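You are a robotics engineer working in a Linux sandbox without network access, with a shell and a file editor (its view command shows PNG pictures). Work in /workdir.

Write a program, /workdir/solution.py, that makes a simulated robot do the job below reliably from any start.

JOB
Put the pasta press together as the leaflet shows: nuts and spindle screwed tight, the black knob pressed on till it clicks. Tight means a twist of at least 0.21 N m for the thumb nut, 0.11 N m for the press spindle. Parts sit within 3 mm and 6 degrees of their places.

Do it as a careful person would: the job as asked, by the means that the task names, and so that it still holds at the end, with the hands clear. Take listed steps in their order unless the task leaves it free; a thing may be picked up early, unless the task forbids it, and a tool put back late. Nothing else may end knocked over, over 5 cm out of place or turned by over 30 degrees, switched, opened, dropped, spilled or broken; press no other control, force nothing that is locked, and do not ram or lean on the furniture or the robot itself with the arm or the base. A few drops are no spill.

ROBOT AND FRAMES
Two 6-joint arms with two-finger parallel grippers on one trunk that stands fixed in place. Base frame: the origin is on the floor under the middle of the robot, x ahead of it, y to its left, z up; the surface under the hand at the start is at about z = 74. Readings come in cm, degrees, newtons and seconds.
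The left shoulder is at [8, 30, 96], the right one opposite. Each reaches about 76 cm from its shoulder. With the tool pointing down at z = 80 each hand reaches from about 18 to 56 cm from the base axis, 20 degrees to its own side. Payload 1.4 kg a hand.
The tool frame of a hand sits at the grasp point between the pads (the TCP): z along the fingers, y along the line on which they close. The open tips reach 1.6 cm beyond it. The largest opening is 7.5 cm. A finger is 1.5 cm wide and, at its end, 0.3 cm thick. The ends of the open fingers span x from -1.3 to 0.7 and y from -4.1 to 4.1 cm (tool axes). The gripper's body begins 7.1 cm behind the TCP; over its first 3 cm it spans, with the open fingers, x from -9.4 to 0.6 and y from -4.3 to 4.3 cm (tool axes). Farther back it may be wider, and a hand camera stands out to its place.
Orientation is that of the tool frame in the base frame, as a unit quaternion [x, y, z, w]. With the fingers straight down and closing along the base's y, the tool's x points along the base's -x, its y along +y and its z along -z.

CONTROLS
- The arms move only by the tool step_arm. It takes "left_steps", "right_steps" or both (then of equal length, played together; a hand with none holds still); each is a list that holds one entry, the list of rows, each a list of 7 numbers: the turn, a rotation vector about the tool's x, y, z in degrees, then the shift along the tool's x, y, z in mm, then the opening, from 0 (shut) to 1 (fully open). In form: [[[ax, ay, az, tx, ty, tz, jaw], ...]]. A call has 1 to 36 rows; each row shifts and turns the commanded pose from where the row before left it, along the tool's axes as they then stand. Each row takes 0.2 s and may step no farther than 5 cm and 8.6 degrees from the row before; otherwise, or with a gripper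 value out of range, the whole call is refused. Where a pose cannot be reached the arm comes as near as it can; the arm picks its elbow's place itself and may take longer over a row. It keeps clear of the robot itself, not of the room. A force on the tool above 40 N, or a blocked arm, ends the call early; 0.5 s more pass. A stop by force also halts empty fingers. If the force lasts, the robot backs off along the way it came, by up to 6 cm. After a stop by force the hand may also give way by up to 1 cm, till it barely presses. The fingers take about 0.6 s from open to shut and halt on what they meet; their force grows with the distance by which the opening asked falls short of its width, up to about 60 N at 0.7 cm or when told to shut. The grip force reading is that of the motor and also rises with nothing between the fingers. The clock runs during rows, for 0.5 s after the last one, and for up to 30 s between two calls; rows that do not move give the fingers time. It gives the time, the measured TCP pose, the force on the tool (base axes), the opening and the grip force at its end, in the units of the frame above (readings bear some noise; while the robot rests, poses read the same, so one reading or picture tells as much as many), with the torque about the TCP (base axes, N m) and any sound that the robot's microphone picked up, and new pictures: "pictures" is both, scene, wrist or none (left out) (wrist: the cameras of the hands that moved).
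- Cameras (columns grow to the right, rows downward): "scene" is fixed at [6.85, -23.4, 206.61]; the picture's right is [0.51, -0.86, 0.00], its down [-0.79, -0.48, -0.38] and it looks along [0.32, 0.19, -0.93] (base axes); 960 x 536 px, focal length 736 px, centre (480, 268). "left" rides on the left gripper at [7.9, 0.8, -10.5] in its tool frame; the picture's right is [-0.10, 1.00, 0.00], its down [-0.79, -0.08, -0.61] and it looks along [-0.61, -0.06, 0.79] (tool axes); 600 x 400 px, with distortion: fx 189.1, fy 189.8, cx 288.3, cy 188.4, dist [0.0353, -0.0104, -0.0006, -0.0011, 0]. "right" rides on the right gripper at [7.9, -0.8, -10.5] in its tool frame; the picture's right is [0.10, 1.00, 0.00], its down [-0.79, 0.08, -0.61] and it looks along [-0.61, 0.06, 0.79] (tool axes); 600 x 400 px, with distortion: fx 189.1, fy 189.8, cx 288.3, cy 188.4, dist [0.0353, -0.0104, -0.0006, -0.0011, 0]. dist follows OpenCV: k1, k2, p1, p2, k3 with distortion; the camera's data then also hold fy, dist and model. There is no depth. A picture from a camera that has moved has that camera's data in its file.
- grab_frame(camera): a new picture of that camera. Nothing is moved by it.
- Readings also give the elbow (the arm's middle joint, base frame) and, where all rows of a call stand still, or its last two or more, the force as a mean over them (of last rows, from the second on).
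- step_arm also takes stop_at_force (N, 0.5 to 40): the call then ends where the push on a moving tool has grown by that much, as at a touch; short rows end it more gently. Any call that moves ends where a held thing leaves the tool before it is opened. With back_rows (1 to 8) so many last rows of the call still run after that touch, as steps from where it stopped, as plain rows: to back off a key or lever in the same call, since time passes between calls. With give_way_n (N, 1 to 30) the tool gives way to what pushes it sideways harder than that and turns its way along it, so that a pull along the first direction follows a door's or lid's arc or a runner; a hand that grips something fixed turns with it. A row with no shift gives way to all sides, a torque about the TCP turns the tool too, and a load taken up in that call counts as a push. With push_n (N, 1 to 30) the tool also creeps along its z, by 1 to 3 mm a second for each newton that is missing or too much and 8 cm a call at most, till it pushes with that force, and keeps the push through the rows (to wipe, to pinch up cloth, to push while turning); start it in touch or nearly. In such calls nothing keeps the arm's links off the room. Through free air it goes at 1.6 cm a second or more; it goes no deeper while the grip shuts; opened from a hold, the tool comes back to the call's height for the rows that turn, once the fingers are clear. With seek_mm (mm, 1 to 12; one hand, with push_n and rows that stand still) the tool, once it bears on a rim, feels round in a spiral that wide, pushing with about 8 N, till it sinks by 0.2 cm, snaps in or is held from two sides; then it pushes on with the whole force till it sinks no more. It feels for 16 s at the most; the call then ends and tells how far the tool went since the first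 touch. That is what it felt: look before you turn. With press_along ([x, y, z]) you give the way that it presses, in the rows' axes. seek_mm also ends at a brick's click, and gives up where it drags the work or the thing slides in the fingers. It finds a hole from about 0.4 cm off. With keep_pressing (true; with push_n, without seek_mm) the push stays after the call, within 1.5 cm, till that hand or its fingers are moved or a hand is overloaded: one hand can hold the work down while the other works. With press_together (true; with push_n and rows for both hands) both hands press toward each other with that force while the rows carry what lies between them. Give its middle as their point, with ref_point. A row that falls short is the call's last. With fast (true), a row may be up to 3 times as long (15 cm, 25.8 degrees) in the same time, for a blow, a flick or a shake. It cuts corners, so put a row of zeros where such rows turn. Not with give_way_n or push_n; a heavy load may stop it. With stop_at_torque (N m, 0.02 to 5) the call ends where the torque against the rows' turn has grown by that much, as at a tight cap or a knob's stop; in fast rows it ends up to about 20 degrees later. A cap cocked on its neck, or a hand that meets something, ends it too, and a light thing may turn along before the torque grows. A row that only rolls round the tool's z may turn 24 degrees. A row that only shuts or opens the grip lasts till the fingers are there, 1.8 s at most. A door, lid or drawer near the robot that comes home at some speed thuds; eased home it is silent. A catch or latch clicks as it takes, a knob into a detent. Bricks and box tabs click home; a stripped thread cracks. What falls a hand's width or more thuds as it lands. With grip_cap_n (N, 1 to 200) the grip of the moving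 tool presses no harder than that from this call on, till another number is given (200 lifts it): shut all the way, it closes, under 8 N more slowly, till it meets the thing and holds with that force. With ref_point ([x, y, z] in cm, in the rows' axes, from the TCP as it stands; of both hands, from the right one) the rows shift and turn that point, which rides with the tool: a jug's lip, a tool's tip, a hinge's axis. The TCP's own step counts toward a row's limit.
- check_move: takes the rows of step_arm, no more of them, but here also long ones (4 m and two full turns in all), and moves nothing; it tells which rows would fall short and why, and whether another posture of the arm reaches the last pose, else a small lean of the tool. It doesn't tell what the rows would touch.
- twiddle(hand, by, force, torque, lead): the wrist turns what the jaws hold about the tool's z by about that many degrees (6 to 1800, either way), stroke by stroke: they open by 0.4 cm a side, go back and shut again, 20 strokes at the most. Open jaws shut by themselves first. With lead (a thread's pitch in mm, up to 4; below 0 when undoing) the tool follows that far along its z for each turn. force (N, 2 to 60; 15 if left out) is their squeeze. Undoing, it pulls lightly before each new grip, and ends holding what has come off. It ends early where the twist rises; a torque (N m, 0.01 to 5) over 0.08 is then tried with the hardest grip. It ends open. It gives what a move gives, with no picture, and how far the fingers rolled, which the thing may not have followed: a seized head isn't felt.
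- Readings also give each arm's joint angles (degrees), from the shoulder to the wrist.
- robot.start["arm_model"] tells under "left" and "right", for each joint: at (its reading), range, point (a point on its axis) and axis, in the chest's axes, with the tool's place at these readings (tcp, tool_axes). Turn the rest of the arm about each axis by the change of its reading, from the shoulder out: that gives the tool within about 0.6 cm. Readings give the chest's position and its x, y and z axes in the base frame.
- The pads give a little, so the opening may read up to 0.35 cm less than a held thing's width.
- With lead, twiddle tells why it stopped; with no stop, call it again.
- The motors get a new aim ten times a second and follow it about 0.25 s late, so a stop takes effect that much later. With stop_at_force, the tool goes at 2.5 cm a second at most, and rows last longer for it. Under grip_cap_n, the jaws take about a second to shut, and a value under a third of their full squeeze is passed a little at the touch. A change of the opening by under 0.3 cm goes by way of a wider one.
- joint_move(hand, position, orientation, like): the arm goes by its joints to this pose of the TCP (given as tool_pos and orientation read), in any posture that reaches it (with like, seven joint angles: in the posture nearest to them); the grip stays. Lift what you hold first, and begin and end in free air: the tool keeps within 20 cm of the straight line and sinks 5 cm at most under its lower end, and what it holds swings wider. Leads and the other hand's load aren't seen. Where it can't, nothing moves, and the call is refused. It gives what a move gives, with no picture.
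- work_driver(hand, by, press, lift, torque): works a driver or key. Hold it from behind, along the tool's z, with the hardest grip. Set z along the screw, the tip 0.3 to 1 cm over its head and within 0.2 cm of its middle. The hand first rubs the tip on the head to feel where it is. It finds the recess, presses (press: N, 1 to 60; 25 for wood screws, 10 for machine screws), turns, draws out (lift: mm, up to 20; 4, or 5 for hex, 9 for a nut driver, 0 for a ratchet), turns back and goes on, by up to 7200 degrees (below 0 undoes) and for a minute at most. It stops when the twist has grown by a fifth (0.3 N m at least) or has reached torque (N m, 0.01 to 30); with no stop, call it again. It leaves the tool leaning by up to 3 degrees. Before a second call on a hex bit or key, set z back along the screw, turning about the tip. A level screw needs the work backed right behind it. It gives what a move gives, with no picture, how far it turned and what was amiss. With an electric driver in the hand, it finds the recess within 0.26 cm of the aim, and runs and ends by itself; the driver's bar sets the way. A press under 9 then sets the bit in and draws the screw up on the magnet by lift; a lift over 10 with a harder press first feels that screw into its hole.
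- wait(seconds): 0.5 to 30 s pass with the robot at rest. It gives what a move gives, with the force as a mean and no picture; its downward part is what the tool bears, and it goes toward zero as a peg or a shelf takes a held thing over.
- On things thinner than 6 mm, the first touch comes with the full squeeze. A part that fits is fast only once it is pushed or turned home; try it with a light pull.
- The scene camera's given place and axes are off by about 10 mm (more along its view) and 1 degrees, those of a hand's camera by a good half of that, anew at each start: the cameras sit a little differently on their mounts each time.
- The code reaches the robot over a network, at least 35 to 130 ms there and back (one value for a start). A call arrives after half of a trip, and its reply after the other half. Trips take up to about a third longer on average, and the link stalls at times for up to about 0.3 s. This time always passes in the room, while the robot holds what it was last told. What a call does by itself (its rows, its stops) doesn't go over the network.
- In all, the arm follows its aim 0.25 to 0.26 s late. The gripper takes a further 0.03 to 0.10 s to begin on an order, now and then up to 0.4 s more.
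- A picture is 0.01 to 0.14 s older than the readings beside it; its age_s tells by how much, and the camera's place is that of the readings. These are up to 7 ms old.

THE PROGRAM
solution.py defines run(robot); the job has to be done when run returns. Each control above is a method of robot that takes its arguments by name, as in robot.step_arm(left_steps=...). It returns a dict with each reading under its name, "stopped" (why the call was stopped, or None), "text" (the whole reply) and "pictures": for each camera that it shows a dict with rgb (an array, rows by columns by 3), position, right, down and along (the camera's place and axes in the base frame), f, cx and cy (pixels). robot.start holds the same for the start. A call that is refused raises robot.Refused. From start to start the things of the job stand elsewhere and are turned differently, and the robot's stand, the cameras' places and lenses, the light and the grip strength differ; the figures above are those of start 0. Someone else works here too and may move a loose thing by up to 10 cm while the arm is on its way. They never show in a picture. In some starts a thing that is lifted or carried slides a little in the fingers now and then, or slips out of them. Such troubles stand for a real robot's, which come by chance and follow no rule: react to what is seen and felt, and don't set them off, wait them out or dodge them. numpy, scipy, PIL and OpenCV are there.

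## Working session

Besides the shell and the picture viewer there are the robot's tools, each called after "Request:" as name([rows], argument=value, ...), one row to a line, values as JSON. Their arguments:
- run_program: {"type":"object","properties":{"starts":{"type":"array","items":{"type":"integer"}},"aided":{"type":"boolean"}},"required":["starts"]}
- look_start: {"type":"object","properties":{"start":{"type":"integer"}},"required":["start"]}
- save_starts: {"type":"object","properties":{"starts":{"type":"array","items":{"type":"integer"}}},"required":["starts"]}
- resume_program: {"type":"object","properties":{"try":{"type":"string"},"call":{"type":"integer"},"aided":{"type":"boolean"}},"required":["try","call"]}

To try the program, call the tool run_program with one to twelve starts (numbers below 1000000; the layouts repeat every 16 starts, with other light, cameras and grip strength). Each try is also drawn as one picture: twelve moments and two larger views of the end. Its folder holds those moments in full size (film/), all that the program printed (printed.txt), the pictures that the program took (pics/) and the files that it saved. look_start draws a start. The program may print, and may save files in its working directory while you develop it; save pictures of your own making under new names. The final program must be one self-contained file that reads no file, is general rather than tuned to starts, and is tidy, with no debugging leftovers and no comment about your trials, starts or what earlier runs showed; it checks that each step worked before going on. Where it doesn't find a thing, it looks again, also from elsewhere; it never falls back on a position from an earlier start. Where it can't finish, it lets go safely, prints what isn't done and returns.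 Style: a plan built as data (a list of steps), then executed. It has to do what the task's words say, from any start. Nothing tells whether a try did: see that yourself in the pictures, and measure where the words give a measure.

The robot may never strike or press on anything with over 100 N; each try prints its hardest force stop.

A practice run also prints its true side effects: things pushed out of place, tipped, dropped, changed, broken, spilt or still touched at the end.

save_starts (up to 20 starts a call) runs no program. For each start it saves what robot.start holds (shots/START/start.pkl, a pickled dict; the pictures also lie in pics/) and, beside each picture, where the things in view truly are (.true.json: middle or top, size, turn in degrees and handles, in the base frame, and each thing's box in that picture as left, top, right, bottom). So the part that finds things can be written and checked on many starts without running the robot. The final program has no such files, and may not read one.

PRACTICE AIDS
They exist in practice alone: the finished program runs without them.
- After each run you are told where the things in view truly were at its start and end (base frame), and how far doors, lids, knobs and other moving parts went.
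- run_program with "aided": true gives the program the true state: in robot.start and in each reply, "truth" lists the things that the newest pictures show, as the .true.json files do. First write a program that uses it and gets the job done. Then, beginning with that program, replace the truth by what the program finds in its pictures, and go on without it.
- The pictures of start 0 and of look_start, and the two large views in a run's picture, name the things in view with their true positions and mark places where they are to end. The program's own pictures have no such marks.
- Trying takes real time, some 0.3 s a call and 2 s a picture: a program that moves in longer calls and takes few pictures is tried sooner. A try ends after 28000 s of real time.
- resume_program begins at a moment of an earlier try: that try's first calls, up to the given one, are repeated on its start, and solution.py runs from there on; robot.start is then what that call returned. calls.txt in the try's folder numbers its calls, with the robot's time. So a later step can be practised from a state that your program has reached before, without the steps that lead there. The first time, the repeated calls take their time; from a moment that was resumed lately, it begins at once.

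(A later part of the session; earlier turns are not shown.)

View /workdir/tmp/leaf.png

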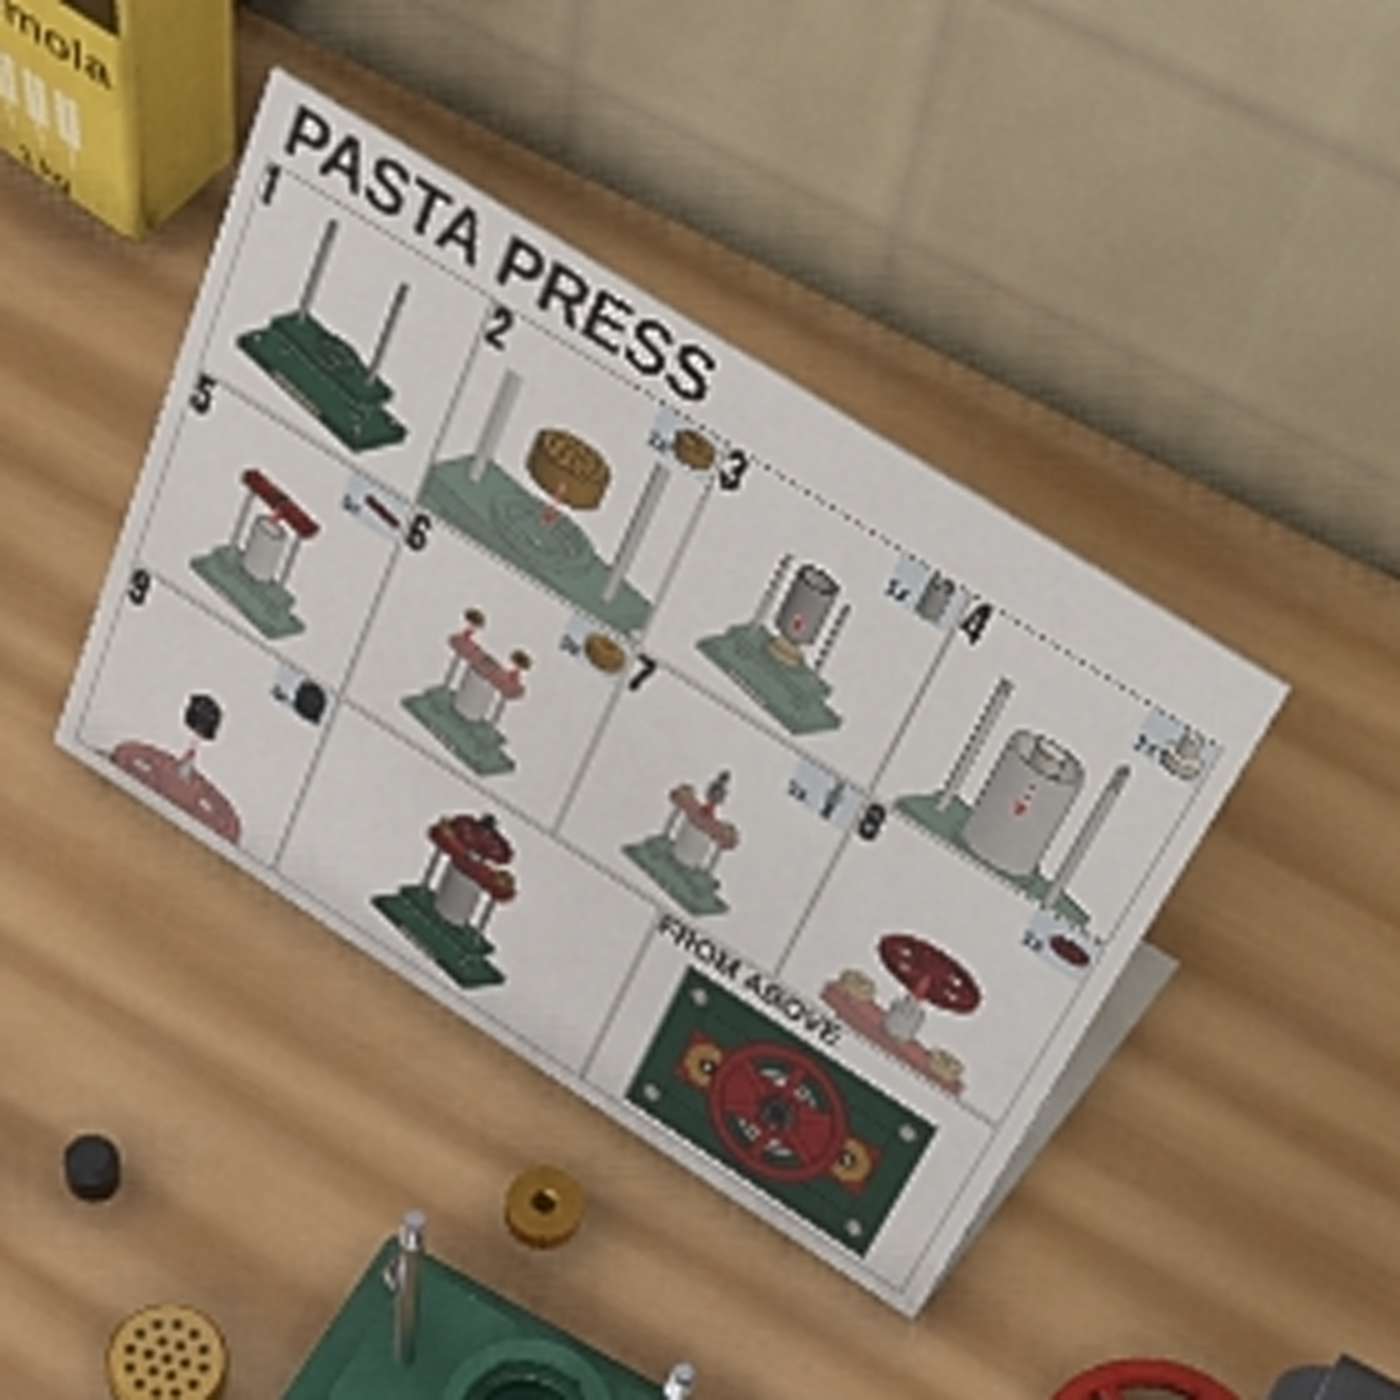

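View /workdir/tmp/m0.png

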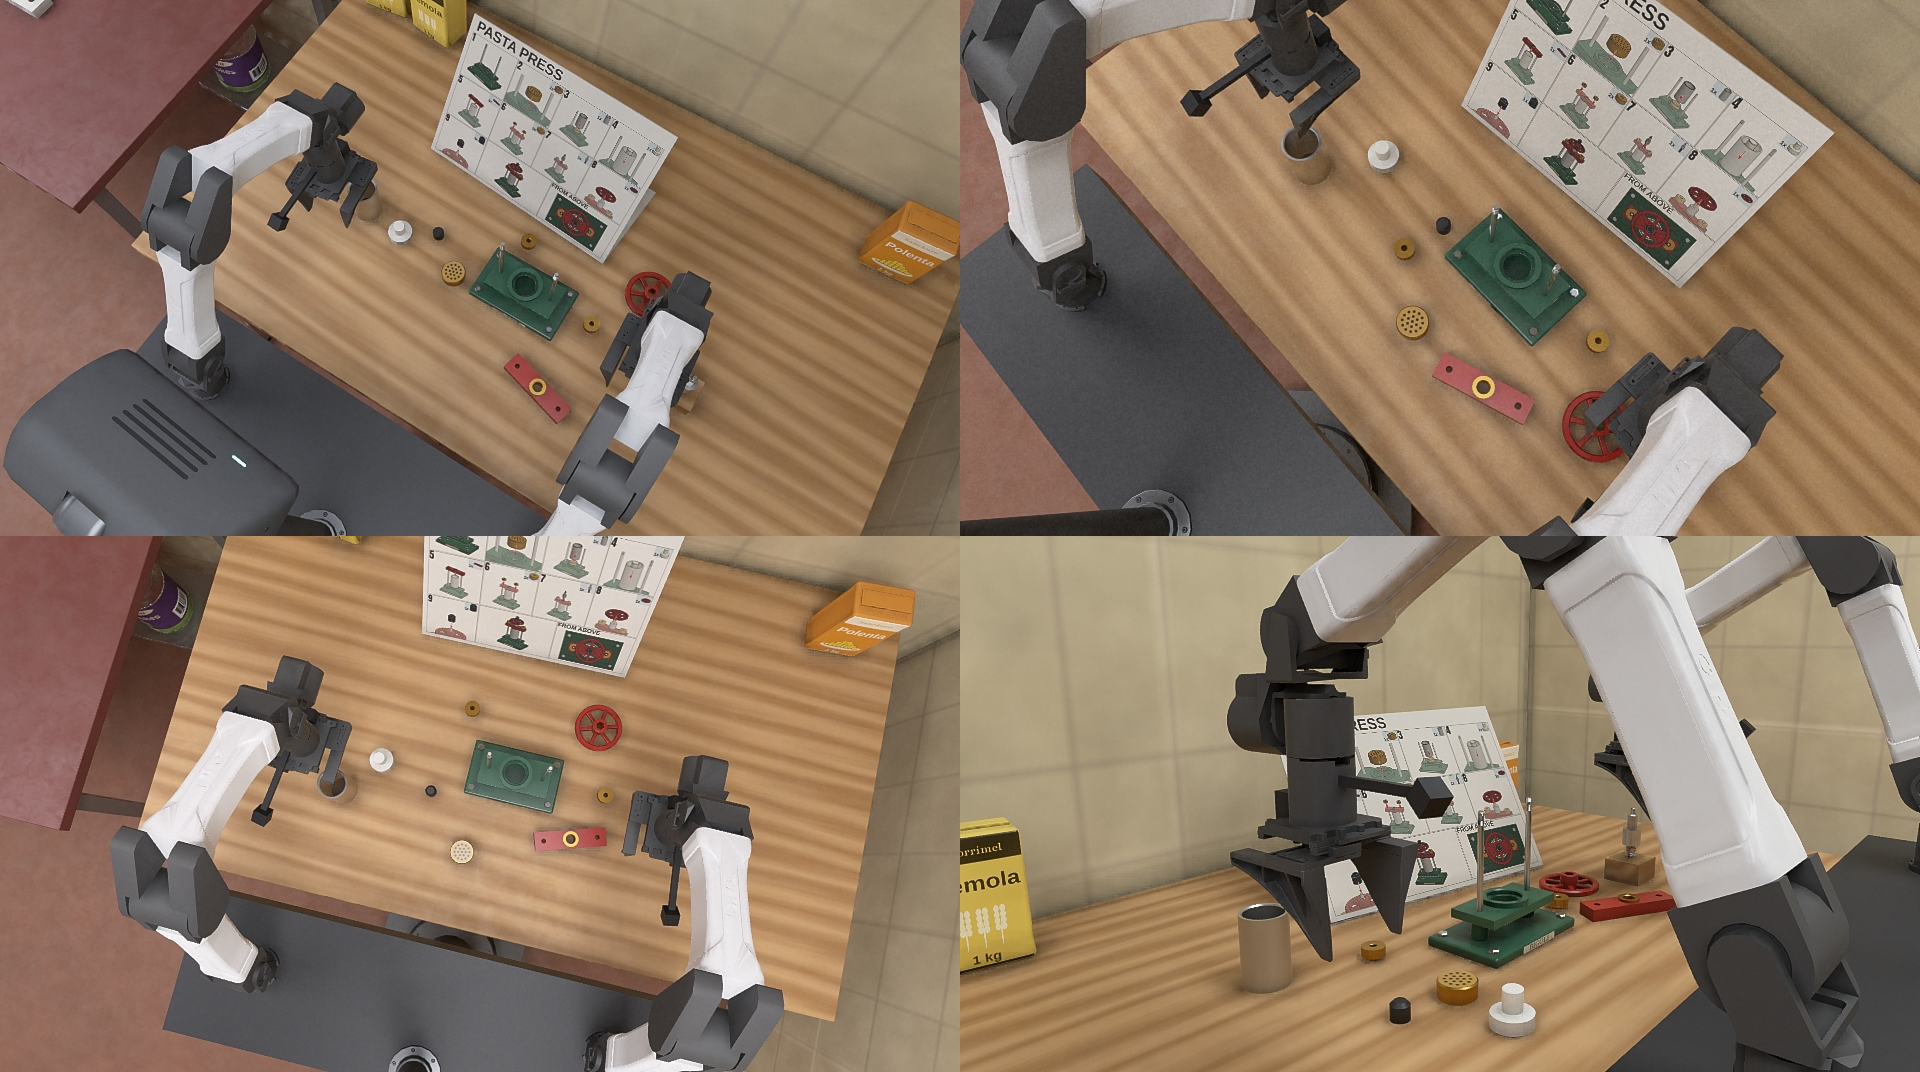

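View /workdir/tmp/m1.png

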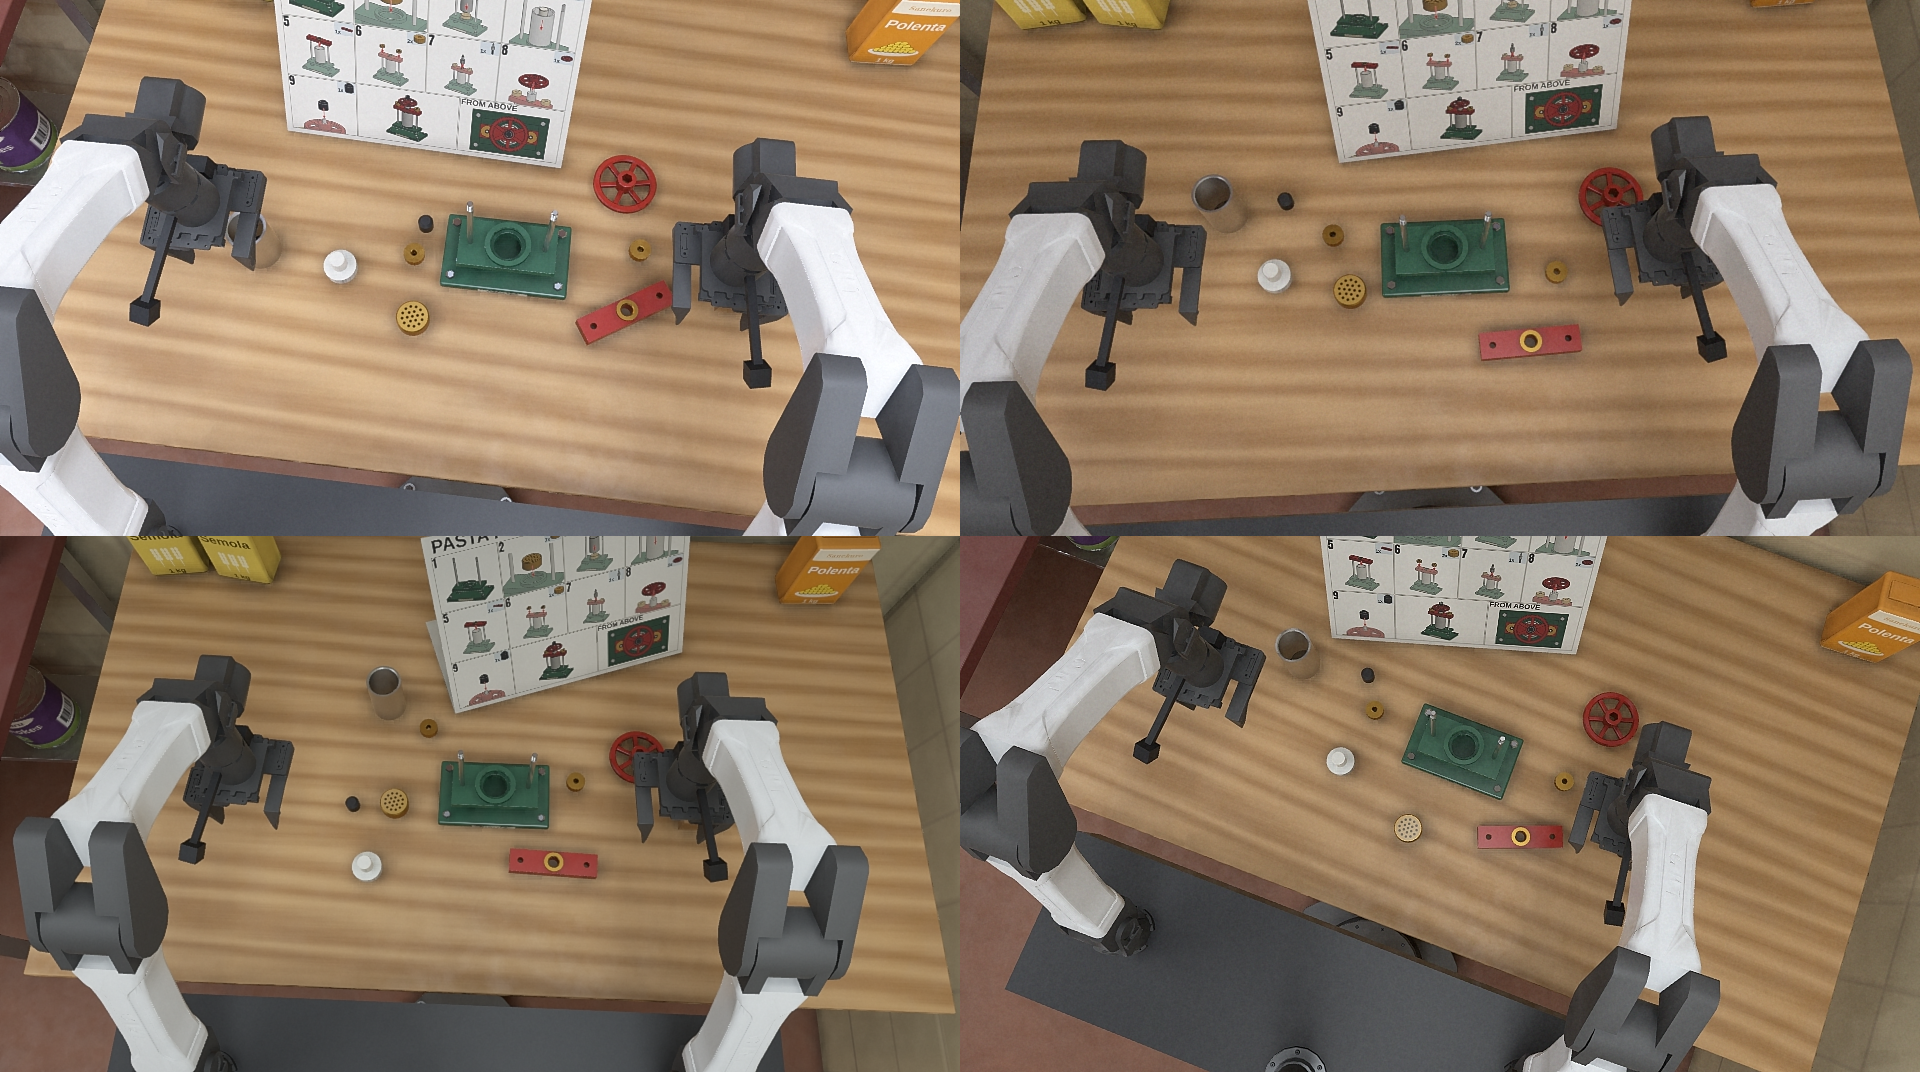

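View /workdir/tmp/m2.png

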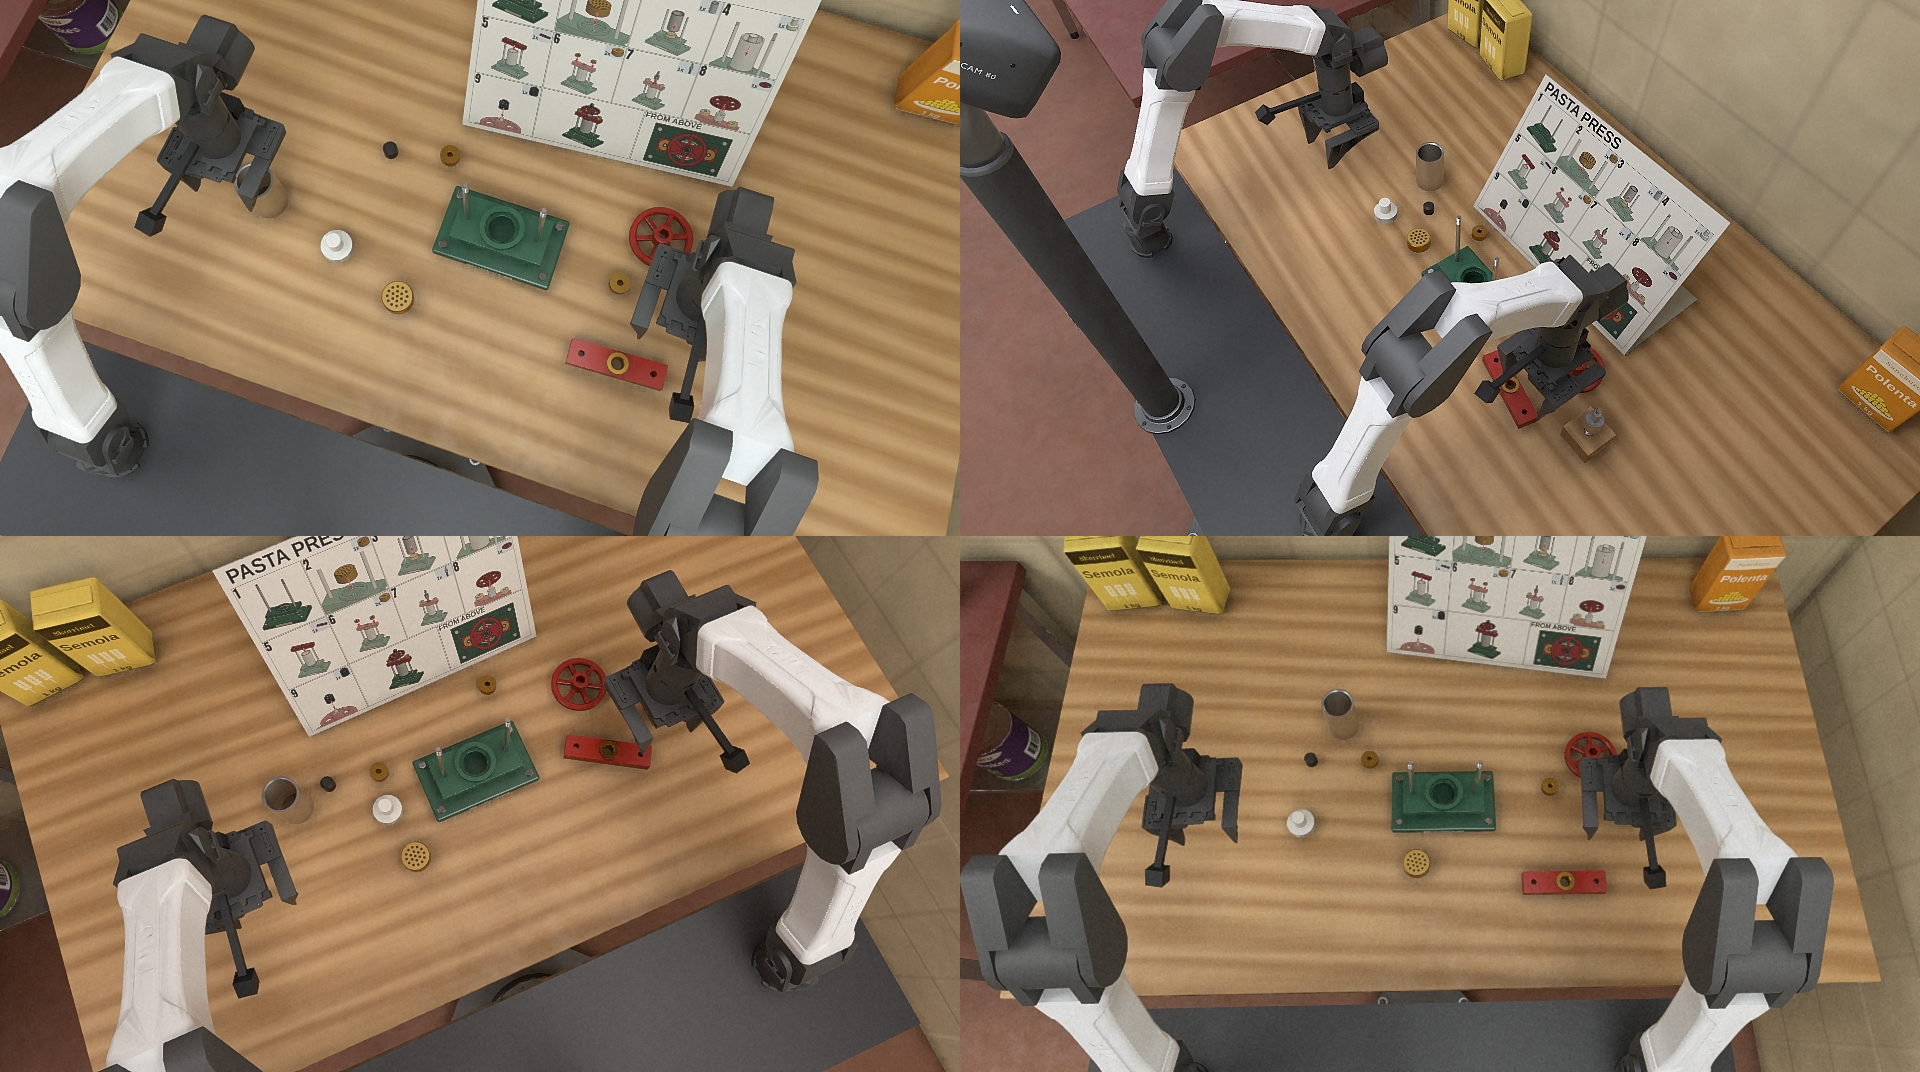

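View /workdir/tmp/m3.png

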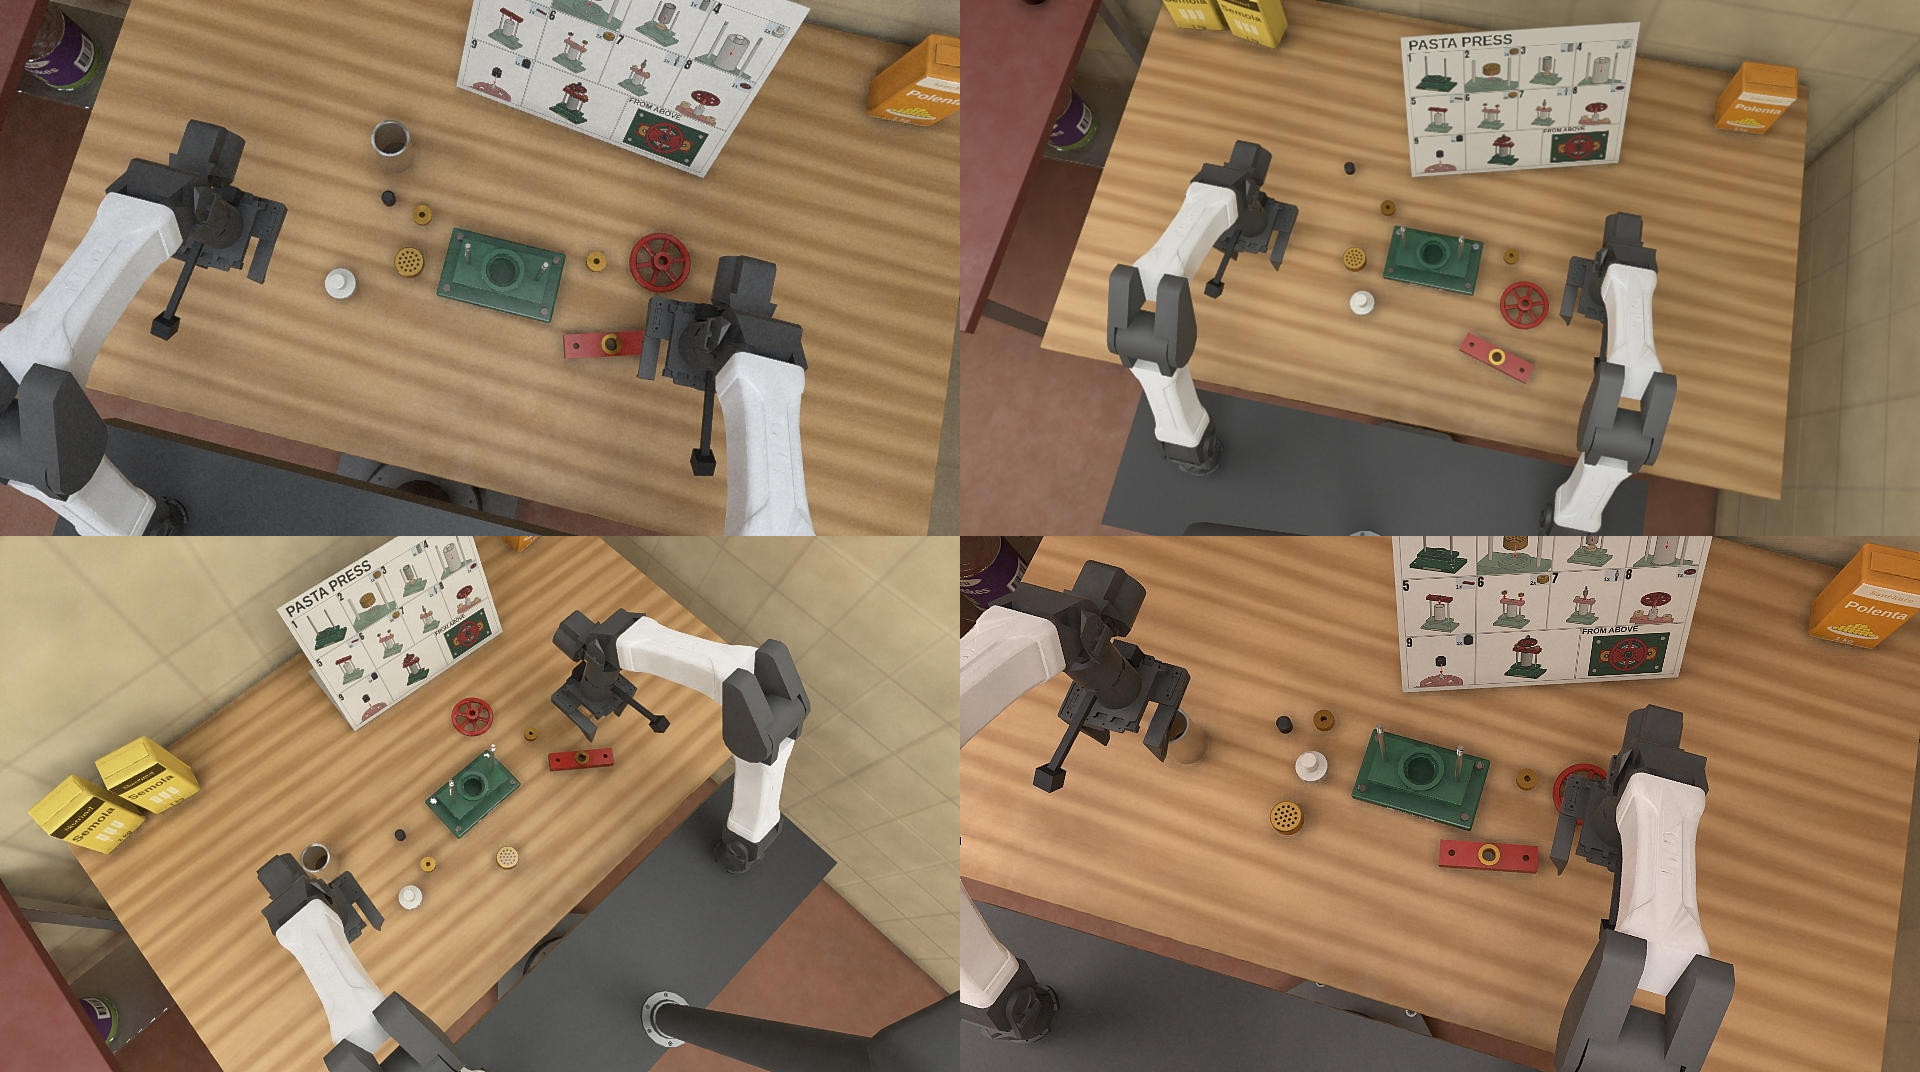

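```bash
cd /workdir && python3 -c "
import json,pickle
for i in range(16):
    th={}
    for c in ['scene','left','right']:
        for t in json.load(open(f'shots/{i}/pics/000_{c}.true.json'))['things']:
            th[(t['name'],tuple(t['centre']))]=t
    d=pickle.load(open(f'shots/{i}/start.pkl','rb'))
    s=d['pictures']['scene']
    print(i,s['position'],s['along'],s['f'],s.get('dist'),s['rgb'].shape,[ (d['pictures'][c]['f'],d['pictures'][c]['cx'],d['pictures'][c]['cy']) for c in ['left','right']], d['left_tool_pos'],d['chest position'])
    for k in sorted(th): print('   ',k,th[k]['size'],th[k]['yaw'],th[k]['foot_top_z'], {a:b for a,b in th[k].items() if a not in ('name','centre','size','yaw','tilt','foot_top_z','box')})
"
```

```text
0 [  6.85 -23.4  206.61] [ 0.3237  0.1936 -0.9261] 736.3 None (536, 960, 3) [(189.1, 288.3, 188.4), (189.1, 288.3, 188.4)] [39.79, 30.05, 88.63] [0.01, -0.01, 96.01]
    ('hand wheel', (62.2, -25.4, 75.1)) [9.4, 9.4, 2.3] -97.0 [74.0, 76.3] {}
    ('leaflet', (74.7, 5.3, 87.3)) [42.0, 19.3, 26.5] -95.0 [74.0, 100.5] {}
    ('pasta die', (46.3, 8.3, 75.0)) [4.6, 4.6, 2.0] -73.0 [74.0, 76.0] {}
    ('press barrel', (49.3, 30.2, 78.2)) [5.6, 5.6, 8.5] -82.0 [74.0, 82.5] {}
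    ('press piston', (48.1, 21.6, 76.1)) [4.6, 4.6, 4.2] -118.0 [74.0, 78.2] {}
    ('press spindle', (48.5, -38.0, 80.3)) [2.8, 2.8, 11.0] -90.0 [74.8, 85.8] {}
    ('press yoke', (35.6, -16.2, 75.1)) [13.8, 3.6, 2.2] -106.0 [74.0, 76.2] {}
    ('spindle knob', (51.8, 15.3, 75.0)) [2.2, 2.2, 2.1] -99.0 [74.0, 76.1] {}
    ('thumb nut', (51.2, -18.8, 74.8)) [3.0, 3.0, 1.6] -97.0 [74.0, 75.6] {}
    ('thumb nut', (59.5, -0.5, 74.8)) [3.0, 3.0, 1.6] -76.0 [74.0, 75.6] {}
1 [ 24.38 -18.91 176.33] [ 0.189   0.2039 -0.9606] 736.3 None (536, 960, 3) [(189.1, 288.3, 188.4), (189.1, 288.3, 188.4)] [39.76, 29.98, 88.56] [-0.01, -0.0, 96.01]
    ('hand wheel', (43.4, -27.5, 75.1)) [9.4, 9.4, 2.3] -89.0 [74.0, 76.3] {}
    ('pasta die', (34.7, -0.3, 75.0)) [4.6, 4.6, 2.0] -82.0 [74.0, 76.0] {}
    ('press barrel', (39.7, 27.7, 78.2)) [5.6, 5.6, 8.5] -124.0 [74.0, 82.5] {}
    ('press piston', (48.6, 21.4, 76.1)) [4.6, 4.6, 4.2] -98.0 [74.0, 78.2] {}
    ('press yoke', (35.7, -13.5, 75.1)) [13.8, 3.6, 2.2] -71.0 [74.0, 76.2] {}
    ('spindle knob', (47.6, 7.3, 75.0)) [2.2, 2.2, 2.1] -81.0 [74.0, 76.1] {}
    ('thumb nut', (41.1, 8.5, 74.8)) [3.0, 3.0, 1.6] -125.0 [74.0, 75.6] {}
    ('thumb nut', (51.6, -19.6, 74.8)) [3.0, 3.0, 1.6] -77.0 [74.0, 75.6] {}
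2 [ 32.55  -2.41 181.06] [ 0.1017  0.0238 -0.9945] 543.9 None (536, 960, 3) [(189.1, 288.3, 188.4), (189.1, 288.3, 188.4)] [39.78, 29.97, 88.52] [0.0, -0.01, 95.98]
    ('hand wheel', (63.5, -19.1, 75.1)) [9.4, 9.4, 2.3] -102.0 [74.0, 76.3] {}
    ('pasta die', (33.2, 1.4, 75.0)) [4.6, 4.6, 2.0] -78.0 [74.0, 76.0] {}
    ('press barrel', (39.7, 27.3, 78.2)) [5.6, 5.6, 8.5] -90.0 [74.0, 82.5] {}
    ('press piston', (47.0, 21.2, 76.1)) [4.6, 4.6, 4.2] -108.0 [74.0, 78.2] {}
    ('press yoke', (40.5, -18.4, 75.1)) [13.8, 3.6, 2.2] -72.0 [74.0, 76.2] {}
    ('spindle knob', (43.3, 10.2, 75.0)) [2.2, 2.2, 2.1] -113.0 [74.0, 76.1] {}
    ('thumb nut', (50.5, -23.2, 74.8)) [3.0, 3.0, 1.6] -83.0 [74.0, 75.6] {}
    ('thumb nut', (61.3, 6.2, 74.8)) [3.0, 3.0, 1.6] -121.0 [74.0, 75.6] {}
3 [ -2.4   70.45 111.4 ] [ 0.628  -0.7498 -0.2087] 736.3 None (536, 960, 3) [(189.1, 288.3, 188.4), (189.1, 288.3, 188.4)] [39.8, 29.89, 88.5] [-0.02, -0.0, 95.99]
    ('hand wheel', (53.6, -27.6, 75.1)) [9.4, 9.4, 2.3] -81.0 [74.0, 76.3] {}
    ('leaflet', (75.6, -14.9, 87.3)) [42.0, 19.3, 26.5] -100.0 [74.0, 100.5] {}
    ('pasta die', (44.1, 11.9, 75.0)) [4.6, 4.6, 2.0] -81.0 [74.0, 76.0] {}
    ('press barrel', (62.6, 23.3, 78.2)) [5.6, 5.6, 8.5] -127.0 [74.0, 82.5] {}
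    ('press piston', (35.8, 13.3, 76.1)) [4.6, 4.6, 4.2] -86.0 [74.0, 78.2] {}
    ('press spindle', (48.5, -38.0, 80.3)) [2.8, 2.8, 11.0] -90.0 [74.8, 85.8] {}
    ('press yoke', (41.7, -23.8, 75.1)) [13.8, 3.6, 2.2] -119.0 [74.0, 76.2] {}
    ('spindle knob', (45.4, 19.6, 75.0)) [2.2, 2.2, 2.1] -88.0 [74.0, 76.1] {}
    ('thumb nut', (50.3, -18.9, 74.8)) [3.0, 3.0, 1.6] -97.0 [74.0, 75.6] {}
    ('thumb nut', (58.2, 10.8, 74.8)) [3.0, 3.0, 1.6] -76.0 [74.0, 75.6] {}
4 [ 12.71  -3.66 174.84] [ 0.3223  0.0373 -0.9459] 728.4 None (536, 960, 3) [(189.1, 288.3, 188.4), (189.1, 288.3, 188.4)] [39.99, 29.98, 89.43] [-0.01, 0.01, 96.01]
    ('hand wheel', (63.6, -21.4, 75.1)) [9.4, 9.4, 2.3] -110.0 [74.0, 76.3] {}
    ('leaflet', (75.4, 9.0, 87.3)) [42.0, 19.3, 26.5] -92.0 [74.0, 100.5] {}
    ('pasta die', (39.3, 7.0, 75.0)) [4.6, 4.6, 2.0] -73.0 [74.0, 76.0] {}
    ('press barrel', (47.0, 30.2, 78.2)) [5.6, 5.6, 8.5] -125.0 [74.0, 82.5] {}
    ('press piston', (45.6, 18.3, 76.1)) [4.6, 4.6, 4.2] -124.0 [74.0, 78.2] {}
    ('press yoke', (43.6, -22.4, 75.1)) [13.8, 3.6, 2.2] -58.0 [74.0, 76.2] {}
    ('spindle knob', (53.6, 7.1, 75.0)) [2.2, 2.2, 2.1] -79.0 [74.0, 76.1] {}
    ('thumb nut', (48.7, 8.2, 74.8)) [3.0, 3.0, 1.6] -81.0 [74.0, 75.6] {}
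    ('thumb nut', (53.0, -23.9, 74.8)) [3.0, 3.0, 1.6] -101.0 [74.0, 75.6] {}
5 [ 18.31  -2.7  175.68] [ 0.2942 -0.0124 -0.9557] 736.3 None (536, 960, 3) [(189.1, 288.3, 188.4), (189.1, 288.3, 188.4)] [39.71, 29.89, 88.54] [-0.0, -0.01, 96.01]
    ('hand wheel', (58.1, -29.9, 75.1)) [9.4, 9.4, 2.3] -92.0 [74.0, 76.3] {}
    ('leaflet', (76.9, -10.2, 87.3)) [42.0, 19.3, 26.5] -85.0 [74.0, 100.5] {}
    ('pasta die', (45.5, 8.4, 75.0)) [4.6, 4.6, 2.0] -99.0 [74.0, 76.0] {}
    ('press barrel', (58.1, 26.1, 78.2)) [5.6, 5.6, 8.5] -92.0 [74.0, 82.5] {}
    ('press piston', (48.3, 19.0, 76.1)) [4.6, 4.6, 4.2] -100.0 [74.0, 78.2] {}
    ('press spindle', (48.5, -38.0, 80.3)) [2.8, 2.8, 11.0] -90.0 [74.8, 85.8] {}
    ('press yoke', (37.1, -16.2, 75.1)) [13.8, 3.6, 2.2] -87.0 [74.0, 76.2] {}
    ('spindle knob', (59.6, 17.7, 75.0)) [2.2, 2.2, 2.1] -94.0 [74.0, 76.1] {}
    ('thumb nut', (47.0, -20.7, 74.8)) [3.0, 3.0, 1.6] -72.0 [74.0, 75.6] {}
    ('thumb nut', (53.9, 10.8, 74.8)) [3.0, 3.0, 1.6] -85.0 [74.0, 75.6] {}
6 [ 12.14  -2.96 178.78] [ 0.3304  0.0155 -0.9437] 668.6 None (536, 960, 3) [(189.1, 288.3, 188.4), (189.1, 288.3, 188.4)] [39.86, 29.79, 88.43] [-0.01, -0.0, 96.02]
    ('hand wheel', (57.8, -28.8, 75.1)) [9.4, 9.4, 2.3] -85.0 [74.0, 76.3] {}
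    ('leaflet', (80.6, -14.5, 87.3)) [42.0, 19.3, 26.5] -71.0 [74.0, 100.5] {}
    ('pasta die', (47.7, 11.2, 75.0)) [4.6, 4.6, 2.0] -74.0 [74.0, 76.0] {}
    ('press barrel', (65.9, 13.6, 78.2)) [5.6, 5.6, 8.5] -73.0 [74.0, 82.5] {}
    ('press piston', (37.0, 14.6, 76.1)) [4.6, 4.6, 4.2] -72.0 [74.0, 78.2] {}
    ('press yoke', (38.7, -14.6, 75.1)) [13.8, 3.6, 2.2] -92.0 [74.0, 76.2] {}
    ('spindle knob', (47.4, 18.0, 75.0)) [2.2, 2.2, 2.1] -89.0 [74.0, 76.1] {}
    ('thumb nut', (52.7, -18.3, 74.8)) [3.0, 3.0, 1.6] -60.0 [74.0, 75.6] {}
    ('thumb nut', (61.4, 6.5, 74.8)) [3.0, 3.0, 1.6] -83.0 [74.0, 75.6] {}
7 [ 26.89  -8.36 179.86] [ 0.1273  0.0496 -0.9906] 637.9 None (536, 960, 3) [(189.1, 288.3, 188.4), (189.1, 288.3, 188.4)] [39.37, 30.12, 89.0] [-0.0, 0.02, 96.01]
    ('hand wheel', (64.2, -26.5, 75.1)) [9.4, 9.4, 2.3] -101.0 [74.0, 76.3] {}
    ('leaflet', (76.0, 5.7, 87.3)) [42.0, 19.3, 26.5] -73.0 [74.0, 100.5] {}
    ('pasta die', (34.6, -1.2, 75.0)) [4.6, 4.6, 2.0] -113.0 [74.0, 76.0] {}
    ('press barrel', (54.8, 25.9, 78.2)) [5.6, 5.6, 8.5] -54.0 [74.0, 82.5] {}
    ('press piston', (41.1, 13.3, 76.1)) [4.6, 4.6, 4.2] -75.0 [74.0, 78.2] {}
    ('press spindle', (48.5, -38.0, 80.3)) [2.8, 2.8, 11.0] -90.0 [74.8, 85.8] {}
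    ('press yoke', (39.9, -18.8, 75.1)) [13.8, 3.6, 2.2] -69.0 [74.0, 76.2] {}
    ('spindle knob', (56.6, 14.6, 75.0)) [2.2, 2.2, 2.1] -86.0 [74.0, 76.1] {}
    ('thumb nut', (51.1, -22.6, 74.8)) [3.0, 3.0, 1.6] -54.0 [74.0, 75.6] {}
    ('thumb nut', (51.3, 11.3, 74.8)) [3.0, 3.0, 1.6] -114.0 [74.0, 75.6] {}
8 [ 19.5  -12.58 179.33] [ 0.2355  0.0793 -0.9686] 736.3 None (536, 960, 3) [(189.1, 288.3, 188.4), (189.1, 288.3, 188.4)] [39.81, 30.28, 88.56] [0.02, 0.01, 96.0]
    ('hand wheel', (57.6, -27.4, 75.1)) [9.4, 9.4, 2.3] -99.0 [74.0, 76.3] {}
    ('leaflet', (76.7, -13.7, 87.3)) [42.0, 19.3, 26.5] -85.0 [74.0, 100.5] {}
    ('pasta die', (36.5, 6.2, 75.0)) [4.6, 4.6, 2.0] -103.0 [74.0, 76.0] {}
    ('press barrel', (44.4, 29.9, 78.2)) [5.6, 5.6, 8.5] -91.0 [74.0, 82.5] {}
    ('press piston', (40.9, 17.4, 76.1)) [4.6, 4.6, 4.2] -67.0 [74.0, 78.2] {}
    ('press yoke', (37.4, -26.3, 75.1)) [13.8, 3.6, 2.2] -87.0 [74.0, 76.2] {}
    ('spindle knob', (57.7, 15.3, 75.0)) [2.2, 2.2, 2.1] -74.0 [74.0, 76.1] {}
    ('thumb nut', (48.8, -23.5, 74.8)) [3.0, 3.0, 1.6] -108.0 [74.0, 75.6] {}
    ('thumb nut', (59.7, 6.4, 74.8)) [3.0, 3.0, 1.6] -122.0 [74.0, 75.6] {}
9 [  1.96 -60.24 190.81] [ 0.3273  0.4552 -0.828 ] 736.3 None (536, 960, 3) [(189.1, 288.3, 188.4), (189.1, 288.3, 188.4)] [39.83, 29.88, 88.56] [-0.01, -0.0, 96.0]
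    ('hand wheel', (55.7, -27.5, 75.1)) [9.4, 9.4, 2.3] -85.0 [74.0, 76.3] {}
    ('leaflet', (72.9, -9.1, 87.3)) [42.0, 19.3, 26.5] -88.0 [74.0, 100.5] {}
    ('pasta die', (48.5, 10.4, 75.0)) [4.6, 4.6, 2.0] -78.0 [74.0, 76.0] {}
    ('press barrel', (59.4, 22.3, 78.2)) [5.6, 5.6, 8.5] -88.0 [74.0, 82.5] {}
    ('press piston', (47.1, 19.9, 76.1)) [4.6, 4.6, 4.2] -60.0 [74.0, 78.2] {}
    ('press spindle', (48.5, -38.0, 80.3)) [2.8, 2.8, 11.0] -90.0 [74.8, 85.8] {}
    ('press yoke', (43.6, -23.9, 75.1)) [13.8, 3.6, 2.2] -101.0 [74.0, 76.2] {}
    ('spindle knob', (54.7, 15.9, 75.0)) [2.2, 2.2, 2.1] -107.0 [74.0, 76.1] {}
    ('thumb nut', (51.3, -17.9, 74.8)) [3.0, 3.0, 1.6] -98.0 [74.0, 75.6] {}
    ('thumb nut', (59.2, 5.1, 74.8)) [3.0, 3.0, 1.6] -99.0 [74.0, 75.6] {}
10 [ 22.48   6.37 176.12] [ 0.2182 -0.0942 -0.9714] 636.0 None (536, 960, 3) [(189.1, 288.3, 188.4), (189.1, 288.3, 188.4)] [39.36, 29.97, 88.96] [-0.01, -0.0, 95.99]
    ('hand wheel', (57.0, -26.9, 75.1)) [9.4, 9.4, 2.3] -92.0 [74.0, 76.3] {}
    ('pasta die', (40.7, 9.2, 75.0)) [4.6, 4.6, 2.0] -124.0 [74.0, 76.0] {}
    ('press barrel', (56.2, 23.9, 78.2)) [5.6, 5.6, 8.5] -76.0 [74.0, 82.5] {}
    ('press piston', (49.6, 10.5, 76.1)) [4.6, 4.6, 4.2] -93.0 [74.0, 78.2] {}
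    ('press spindle', (48.5, -38.0, 80.3)) [2.8, 2.8, 11.0] -90.0 [74.8, 85.8] {}
    ('press yoke', (44.3, -25.9, 75.1)) [13.8, 3.6, 2.2] -122.0 [74.0, 76.2] {}
    ('spindle knob', (57.5, 17.8, 75.0)) [2.2, 2.2, 2.1] -86.0 [74.0, 76.1] {}
    ('thumb nut', (56.0, 9.5, 74.8)) [3.0, 3.0, 1.6] -75.0 [74.0, 75.6] {}
    ('thumb nut', (62.9, -12.7, 74.8)) [3.0, 3.0, 1.6] -76.0 [74.0, 75.6] {}
11 [ 14.02  -1.53 175.54] [ 0.3384 -0.0078 -0.941 ] 604.1 None (536, 960, 3) [(189.1, 288.3, 188.4), (189.1, 288.3, 188.4)] [39.81, 30.11, 88.53] [-0.0, -0.0, 96.0]
    ('hand wheel', (58.5, -31.8, 75.1)) [9.4, 9.4, 2.3] -92.0 [74.0, 76.3] {}
    ('pasta die', (38.8, -0.3, 75.0)) [4.6, 4.6, 2.0] -107.0 [74.0, 76.0] {}
    ('press barrel', (65.3, 12.9, 78.2)) [5.6, 5.6, 8.5] -109.0 [74.0, 82.5] {}
    ('press piston', (46.3, 19.4, 76.1)) [4.6, 4.6, 4.2] -114.0 [74.0, 78.2] {}
    ('press yoke', (35.2, -24.8, 75.1)) [13.8, 3.6, 2.2] -90.0 [74.0, 76.2] {}
    ('spindle knob', (58.2, 18.4, 75.0)) [2.2, 2.2, 2.1] -128.0 [74.0, 76.1] {}
    ('thumb nut', (52.4, -23.8, 74.8)) [3.0, 3.0, 1.6] -83.0 [74.0, 75.6] {}
    ('thumb nut', (58.0, 7.9, 74.8)) [3.0, 3.0, 1.6] -125.0 [74.0, 75.6] {}
12 [ 34.51  -4.95 178.53] [ 0.1706  0.0431 -0.9844] 686.1 None (536, 960, 3) [(189.1, 288.3, 188.4), (189.1, 288.3, 188.4)] [39.78, 30.03, 88.55] [-0.02, -0.02, 95.99]
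    ('hand wheel', (57.8, -28.4, 75.1)) [9.4, 9.4, 2.3] -98.0 [74.0, 76.3] {}
    ('pasta die', (48.4, 9.1, 75.0)) [4.6, 4.6, 2.0] -66.0 [74.0, 76.0] {}
    ('press barrel', (64.7, 15.6, 78.2)) [5.6, 5.6, 8.5] -129.0 [74.0, 82.5] {}
    ('press piston', (42.7, 18.5, 76.1)) [4.6, 4.6, 4.2] -99.0 [74.0, 78.2] {}
    ('press spindle', (48.5, -38.0, 80.3)) [2.8, 2.8, 11.0] -90.0 [74.8, 85.8] {}
    ('press yoke', (43.6, -23.4, 75.1)) [13.8, 3.6, 2.2] -73.0 [74.0, 76.2] {}
    ('spindle knob', (57.5, 14.9, 75.0)) [2.2, 2.2, 2.1] -64.0 [74.0, 76.1] {}
    ('thumb nut', (55.4, -18.7, 74.8)) [3.0, 3.0, 1.6] -74.0 [74.0, 75.6] {}
    ('thumb nut', (56.1, 9.1, 74.8)) [3.0, 3.0, 1.6] -87.0 [74.0, 75.6] {}
13 [  9.32  -9.34 214.15] [ 0.2608  0.0559 -0.9638] 736.3 None (536, 960, 3) [(189.1, 288.3, 188.4), (189.1, 288.3, 188.4)] [39.73, 29.7, 88.49] [-0.01, 0.0, 95.99]
    ('hand wheel', (44.7, -18.9, 75.1)) [9.4, 9.4, 2.3] -101.0 [74.0, 76.3] {}
    ('pasta die', (47.1, 15.0, 75.0)) [4.6, 4.6, 2.0] -90.0 [74.0, 76.0] {}
    ('press barrel', (48.6, 33.0, 78.2)) [5.6, 5.6, 8.5] -77.0 [74.0, 82.5] {}
    ('press piston', (38.8, 11.6, 76.1)) [4.6, 4.6, 4.2] -80.0 [74.0, 78.2] {}
    ('press spindle', (48.5, -33.0, 80.3)) [2.8, 2.8, 11.0] -90.0 [74.8, 85.8] {}
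    ('press yoke', (33.5, -15.4, 75.1)) [13.8, 3.6, 2.2] -106.0 [74.0, 76.2] {}
    ('spindle knob', (65.7, 20.5, 75.0)) [2.2, 2.2, 2.1] -100.0 [74.0, 76.1] {}
    ('thumb nut', (53.7, -14.7, 74.8)) [3.0, 3.0, 1.6] -92.0 [74.0, 75.6] {}
    ('thumb nut', (58.8, 11.0, 74.8)) [3.0, 3.0, 1.6] -66.0 [74.0, 75.6] {}
14 [ 21.94  18.57 179.6 ] [ 0.2414 -0.214  -0.9465] 527.0 None (536, 960, 3) [(189.1, 288.3, 188.4), (189.1, 288.3, 188.4)] [39.64, 30.31, 88.56] [-0.01, -0.0, 96.01]
    ('hand wheel', (63.6, -17.0, 75.1)) [9.4, 9.4, 2.3] -57.0 [74.0, 76.3] {}
    ('pasta die', (34.8, -0.8, 75.0)) [4.6, 4.6, 2.0] -70.0 [74.0, 76.0] {}
    ('press barrel', (58.6, 27.7, 78.2)) [5.6, 5.6, 8.5] -62.0 [74.0, 82.5] {}
    ('press piston', (42.0, 19.1, 76.1)) [4.6, 4.6, 4.2] -56.0 [74.0, 78.2] {}
    ('press yoke', (39.9, -27.5, 75.1)) [13.8, 3.6, 2.2] -127.0 [74.0, 76.2] {}
    ('spindle knob', (53.3, 12.4, 75.0)) [2.2, 2.2, 2.1] -109.0 [74.0, 76.1] {}
    ('thumb nut', (44.6, 12.1, 74.8)) [3.0, 3.0, 1.6] -86.0 [74.0, 75.6] {}
    ('thumb nut', (51.6, -23.6, 74.8)) [3.0, 3.0, 1.6] -108.0 [74.0, 75.6] {}
15 [ 17.44 -14.9  179.74] [ 0.271   0.084  -0.9589] 736.3 None (536, 960, 3) [(189.1, 288.3, 188.4), (189.1, 288.3, 188.4)] [39.71, 30.09, 88.55] [-0.0, 0.01, 96.0]
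    ('hand wheel', (54.5, -28.5, 75.1)) [9.4, 9.4, 2.3] -92.0 [74.0, 76.3] {}
    ('leaflet', (78.6, -14.9, 87.3)) [42.0, 19.3, 26.5] -70.0 [74.0, 100.5] {}
    ('pasta die', (39.0, 11.7, 75.0)) [4.6, 4.6, 2.0] -116.0 [74.0, 76.0] {}
    ('press barrel', (45.5, 29.5, 78.2)) [5.6, 5.6, 8.5] -79.0 [74.0, 82.5] {}
    ('press piston', (47.2, 10.7, 76.1)) [4.6, 4.6, 4.2] -84.0 [74.0, 78.2] {}
    ('press yoke', (41.6, -17.3, 75.1)) [13.8, 3.6, 2.2] -78.0 [74.0, 76.2] {}
    ('spindle knob', (52.4, 16.8, 75.0)) [2.2, 2.2, 2.1] -70.0 [74.0, 76.1] {}
    ('thumb nut', (54.2, -19.7, 74.8)) [3.0, 3.0, 1.6] -70.0 [74.0, 75.6] {}
    ('thumb nut', (54.6, 11.4, 74.8)) [3.0, 3.0, 1.6] -98.0 [74.0, 75.6] {}
```

Request:
look_start(start=3)

```text
time_s: 0.0
left_tool_pos: [39.8, 29.89, 88.5]
left_orientation: [0.005, 1.0, 0.002, 0.002]
left_contact_force: [0.8, 0.2, 0.6]
left_ft_torque: [0.04, -0.03, 0.01]
left_opening: 7.5
left_grip_force: 0.1
left_joint angles: [0.3, 26.7, 0.0, 93.2, 59.9, 90.2, -0.3]
left_elbow: [19.89, 29.89, 119.62]
right_tool_pos: [39.39, -30.27, 88.47]
right_orientation: [-0.001, 1.0, -0.003, -0.006]
right_contact_force: [-0.5, 0.4, -0.3]
right_ft_torque: [-0.02, -0.03, -0.01]
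right_opening: 7.5
right_grip_force: 0.2
right_joint angles: [-0.3, 26.8, 0.0, 93.4, 60.6, 90.3, -0.4]
right_elbow: [19.91, -30.08, 119.59]
chest position: [-0.02, -0.0, 95.99]
chest axes: [[1.0, 0.0, 0.0], [0.0, 1.0, 0.0], [0.0, 0.0, 1.0]]
pictures: runs/002_start3/pics/000_scene.png, runs/002_start3/pics/000_right.png, runs/002_start3/pics/000_left.png
```

```bash
cd /workdir && python3 -c "
import cv2, numpy as np
im=cv2.imread('shots/3/pics/000_scene.png')[240:520,390:730]
cv2.imwrite('tmp/a.png',cv2.resize(im,None,fx=4.5,fy=4.5,interpolation=cv2.INTER_CUBIC))
"
```

```text
(no output)
```

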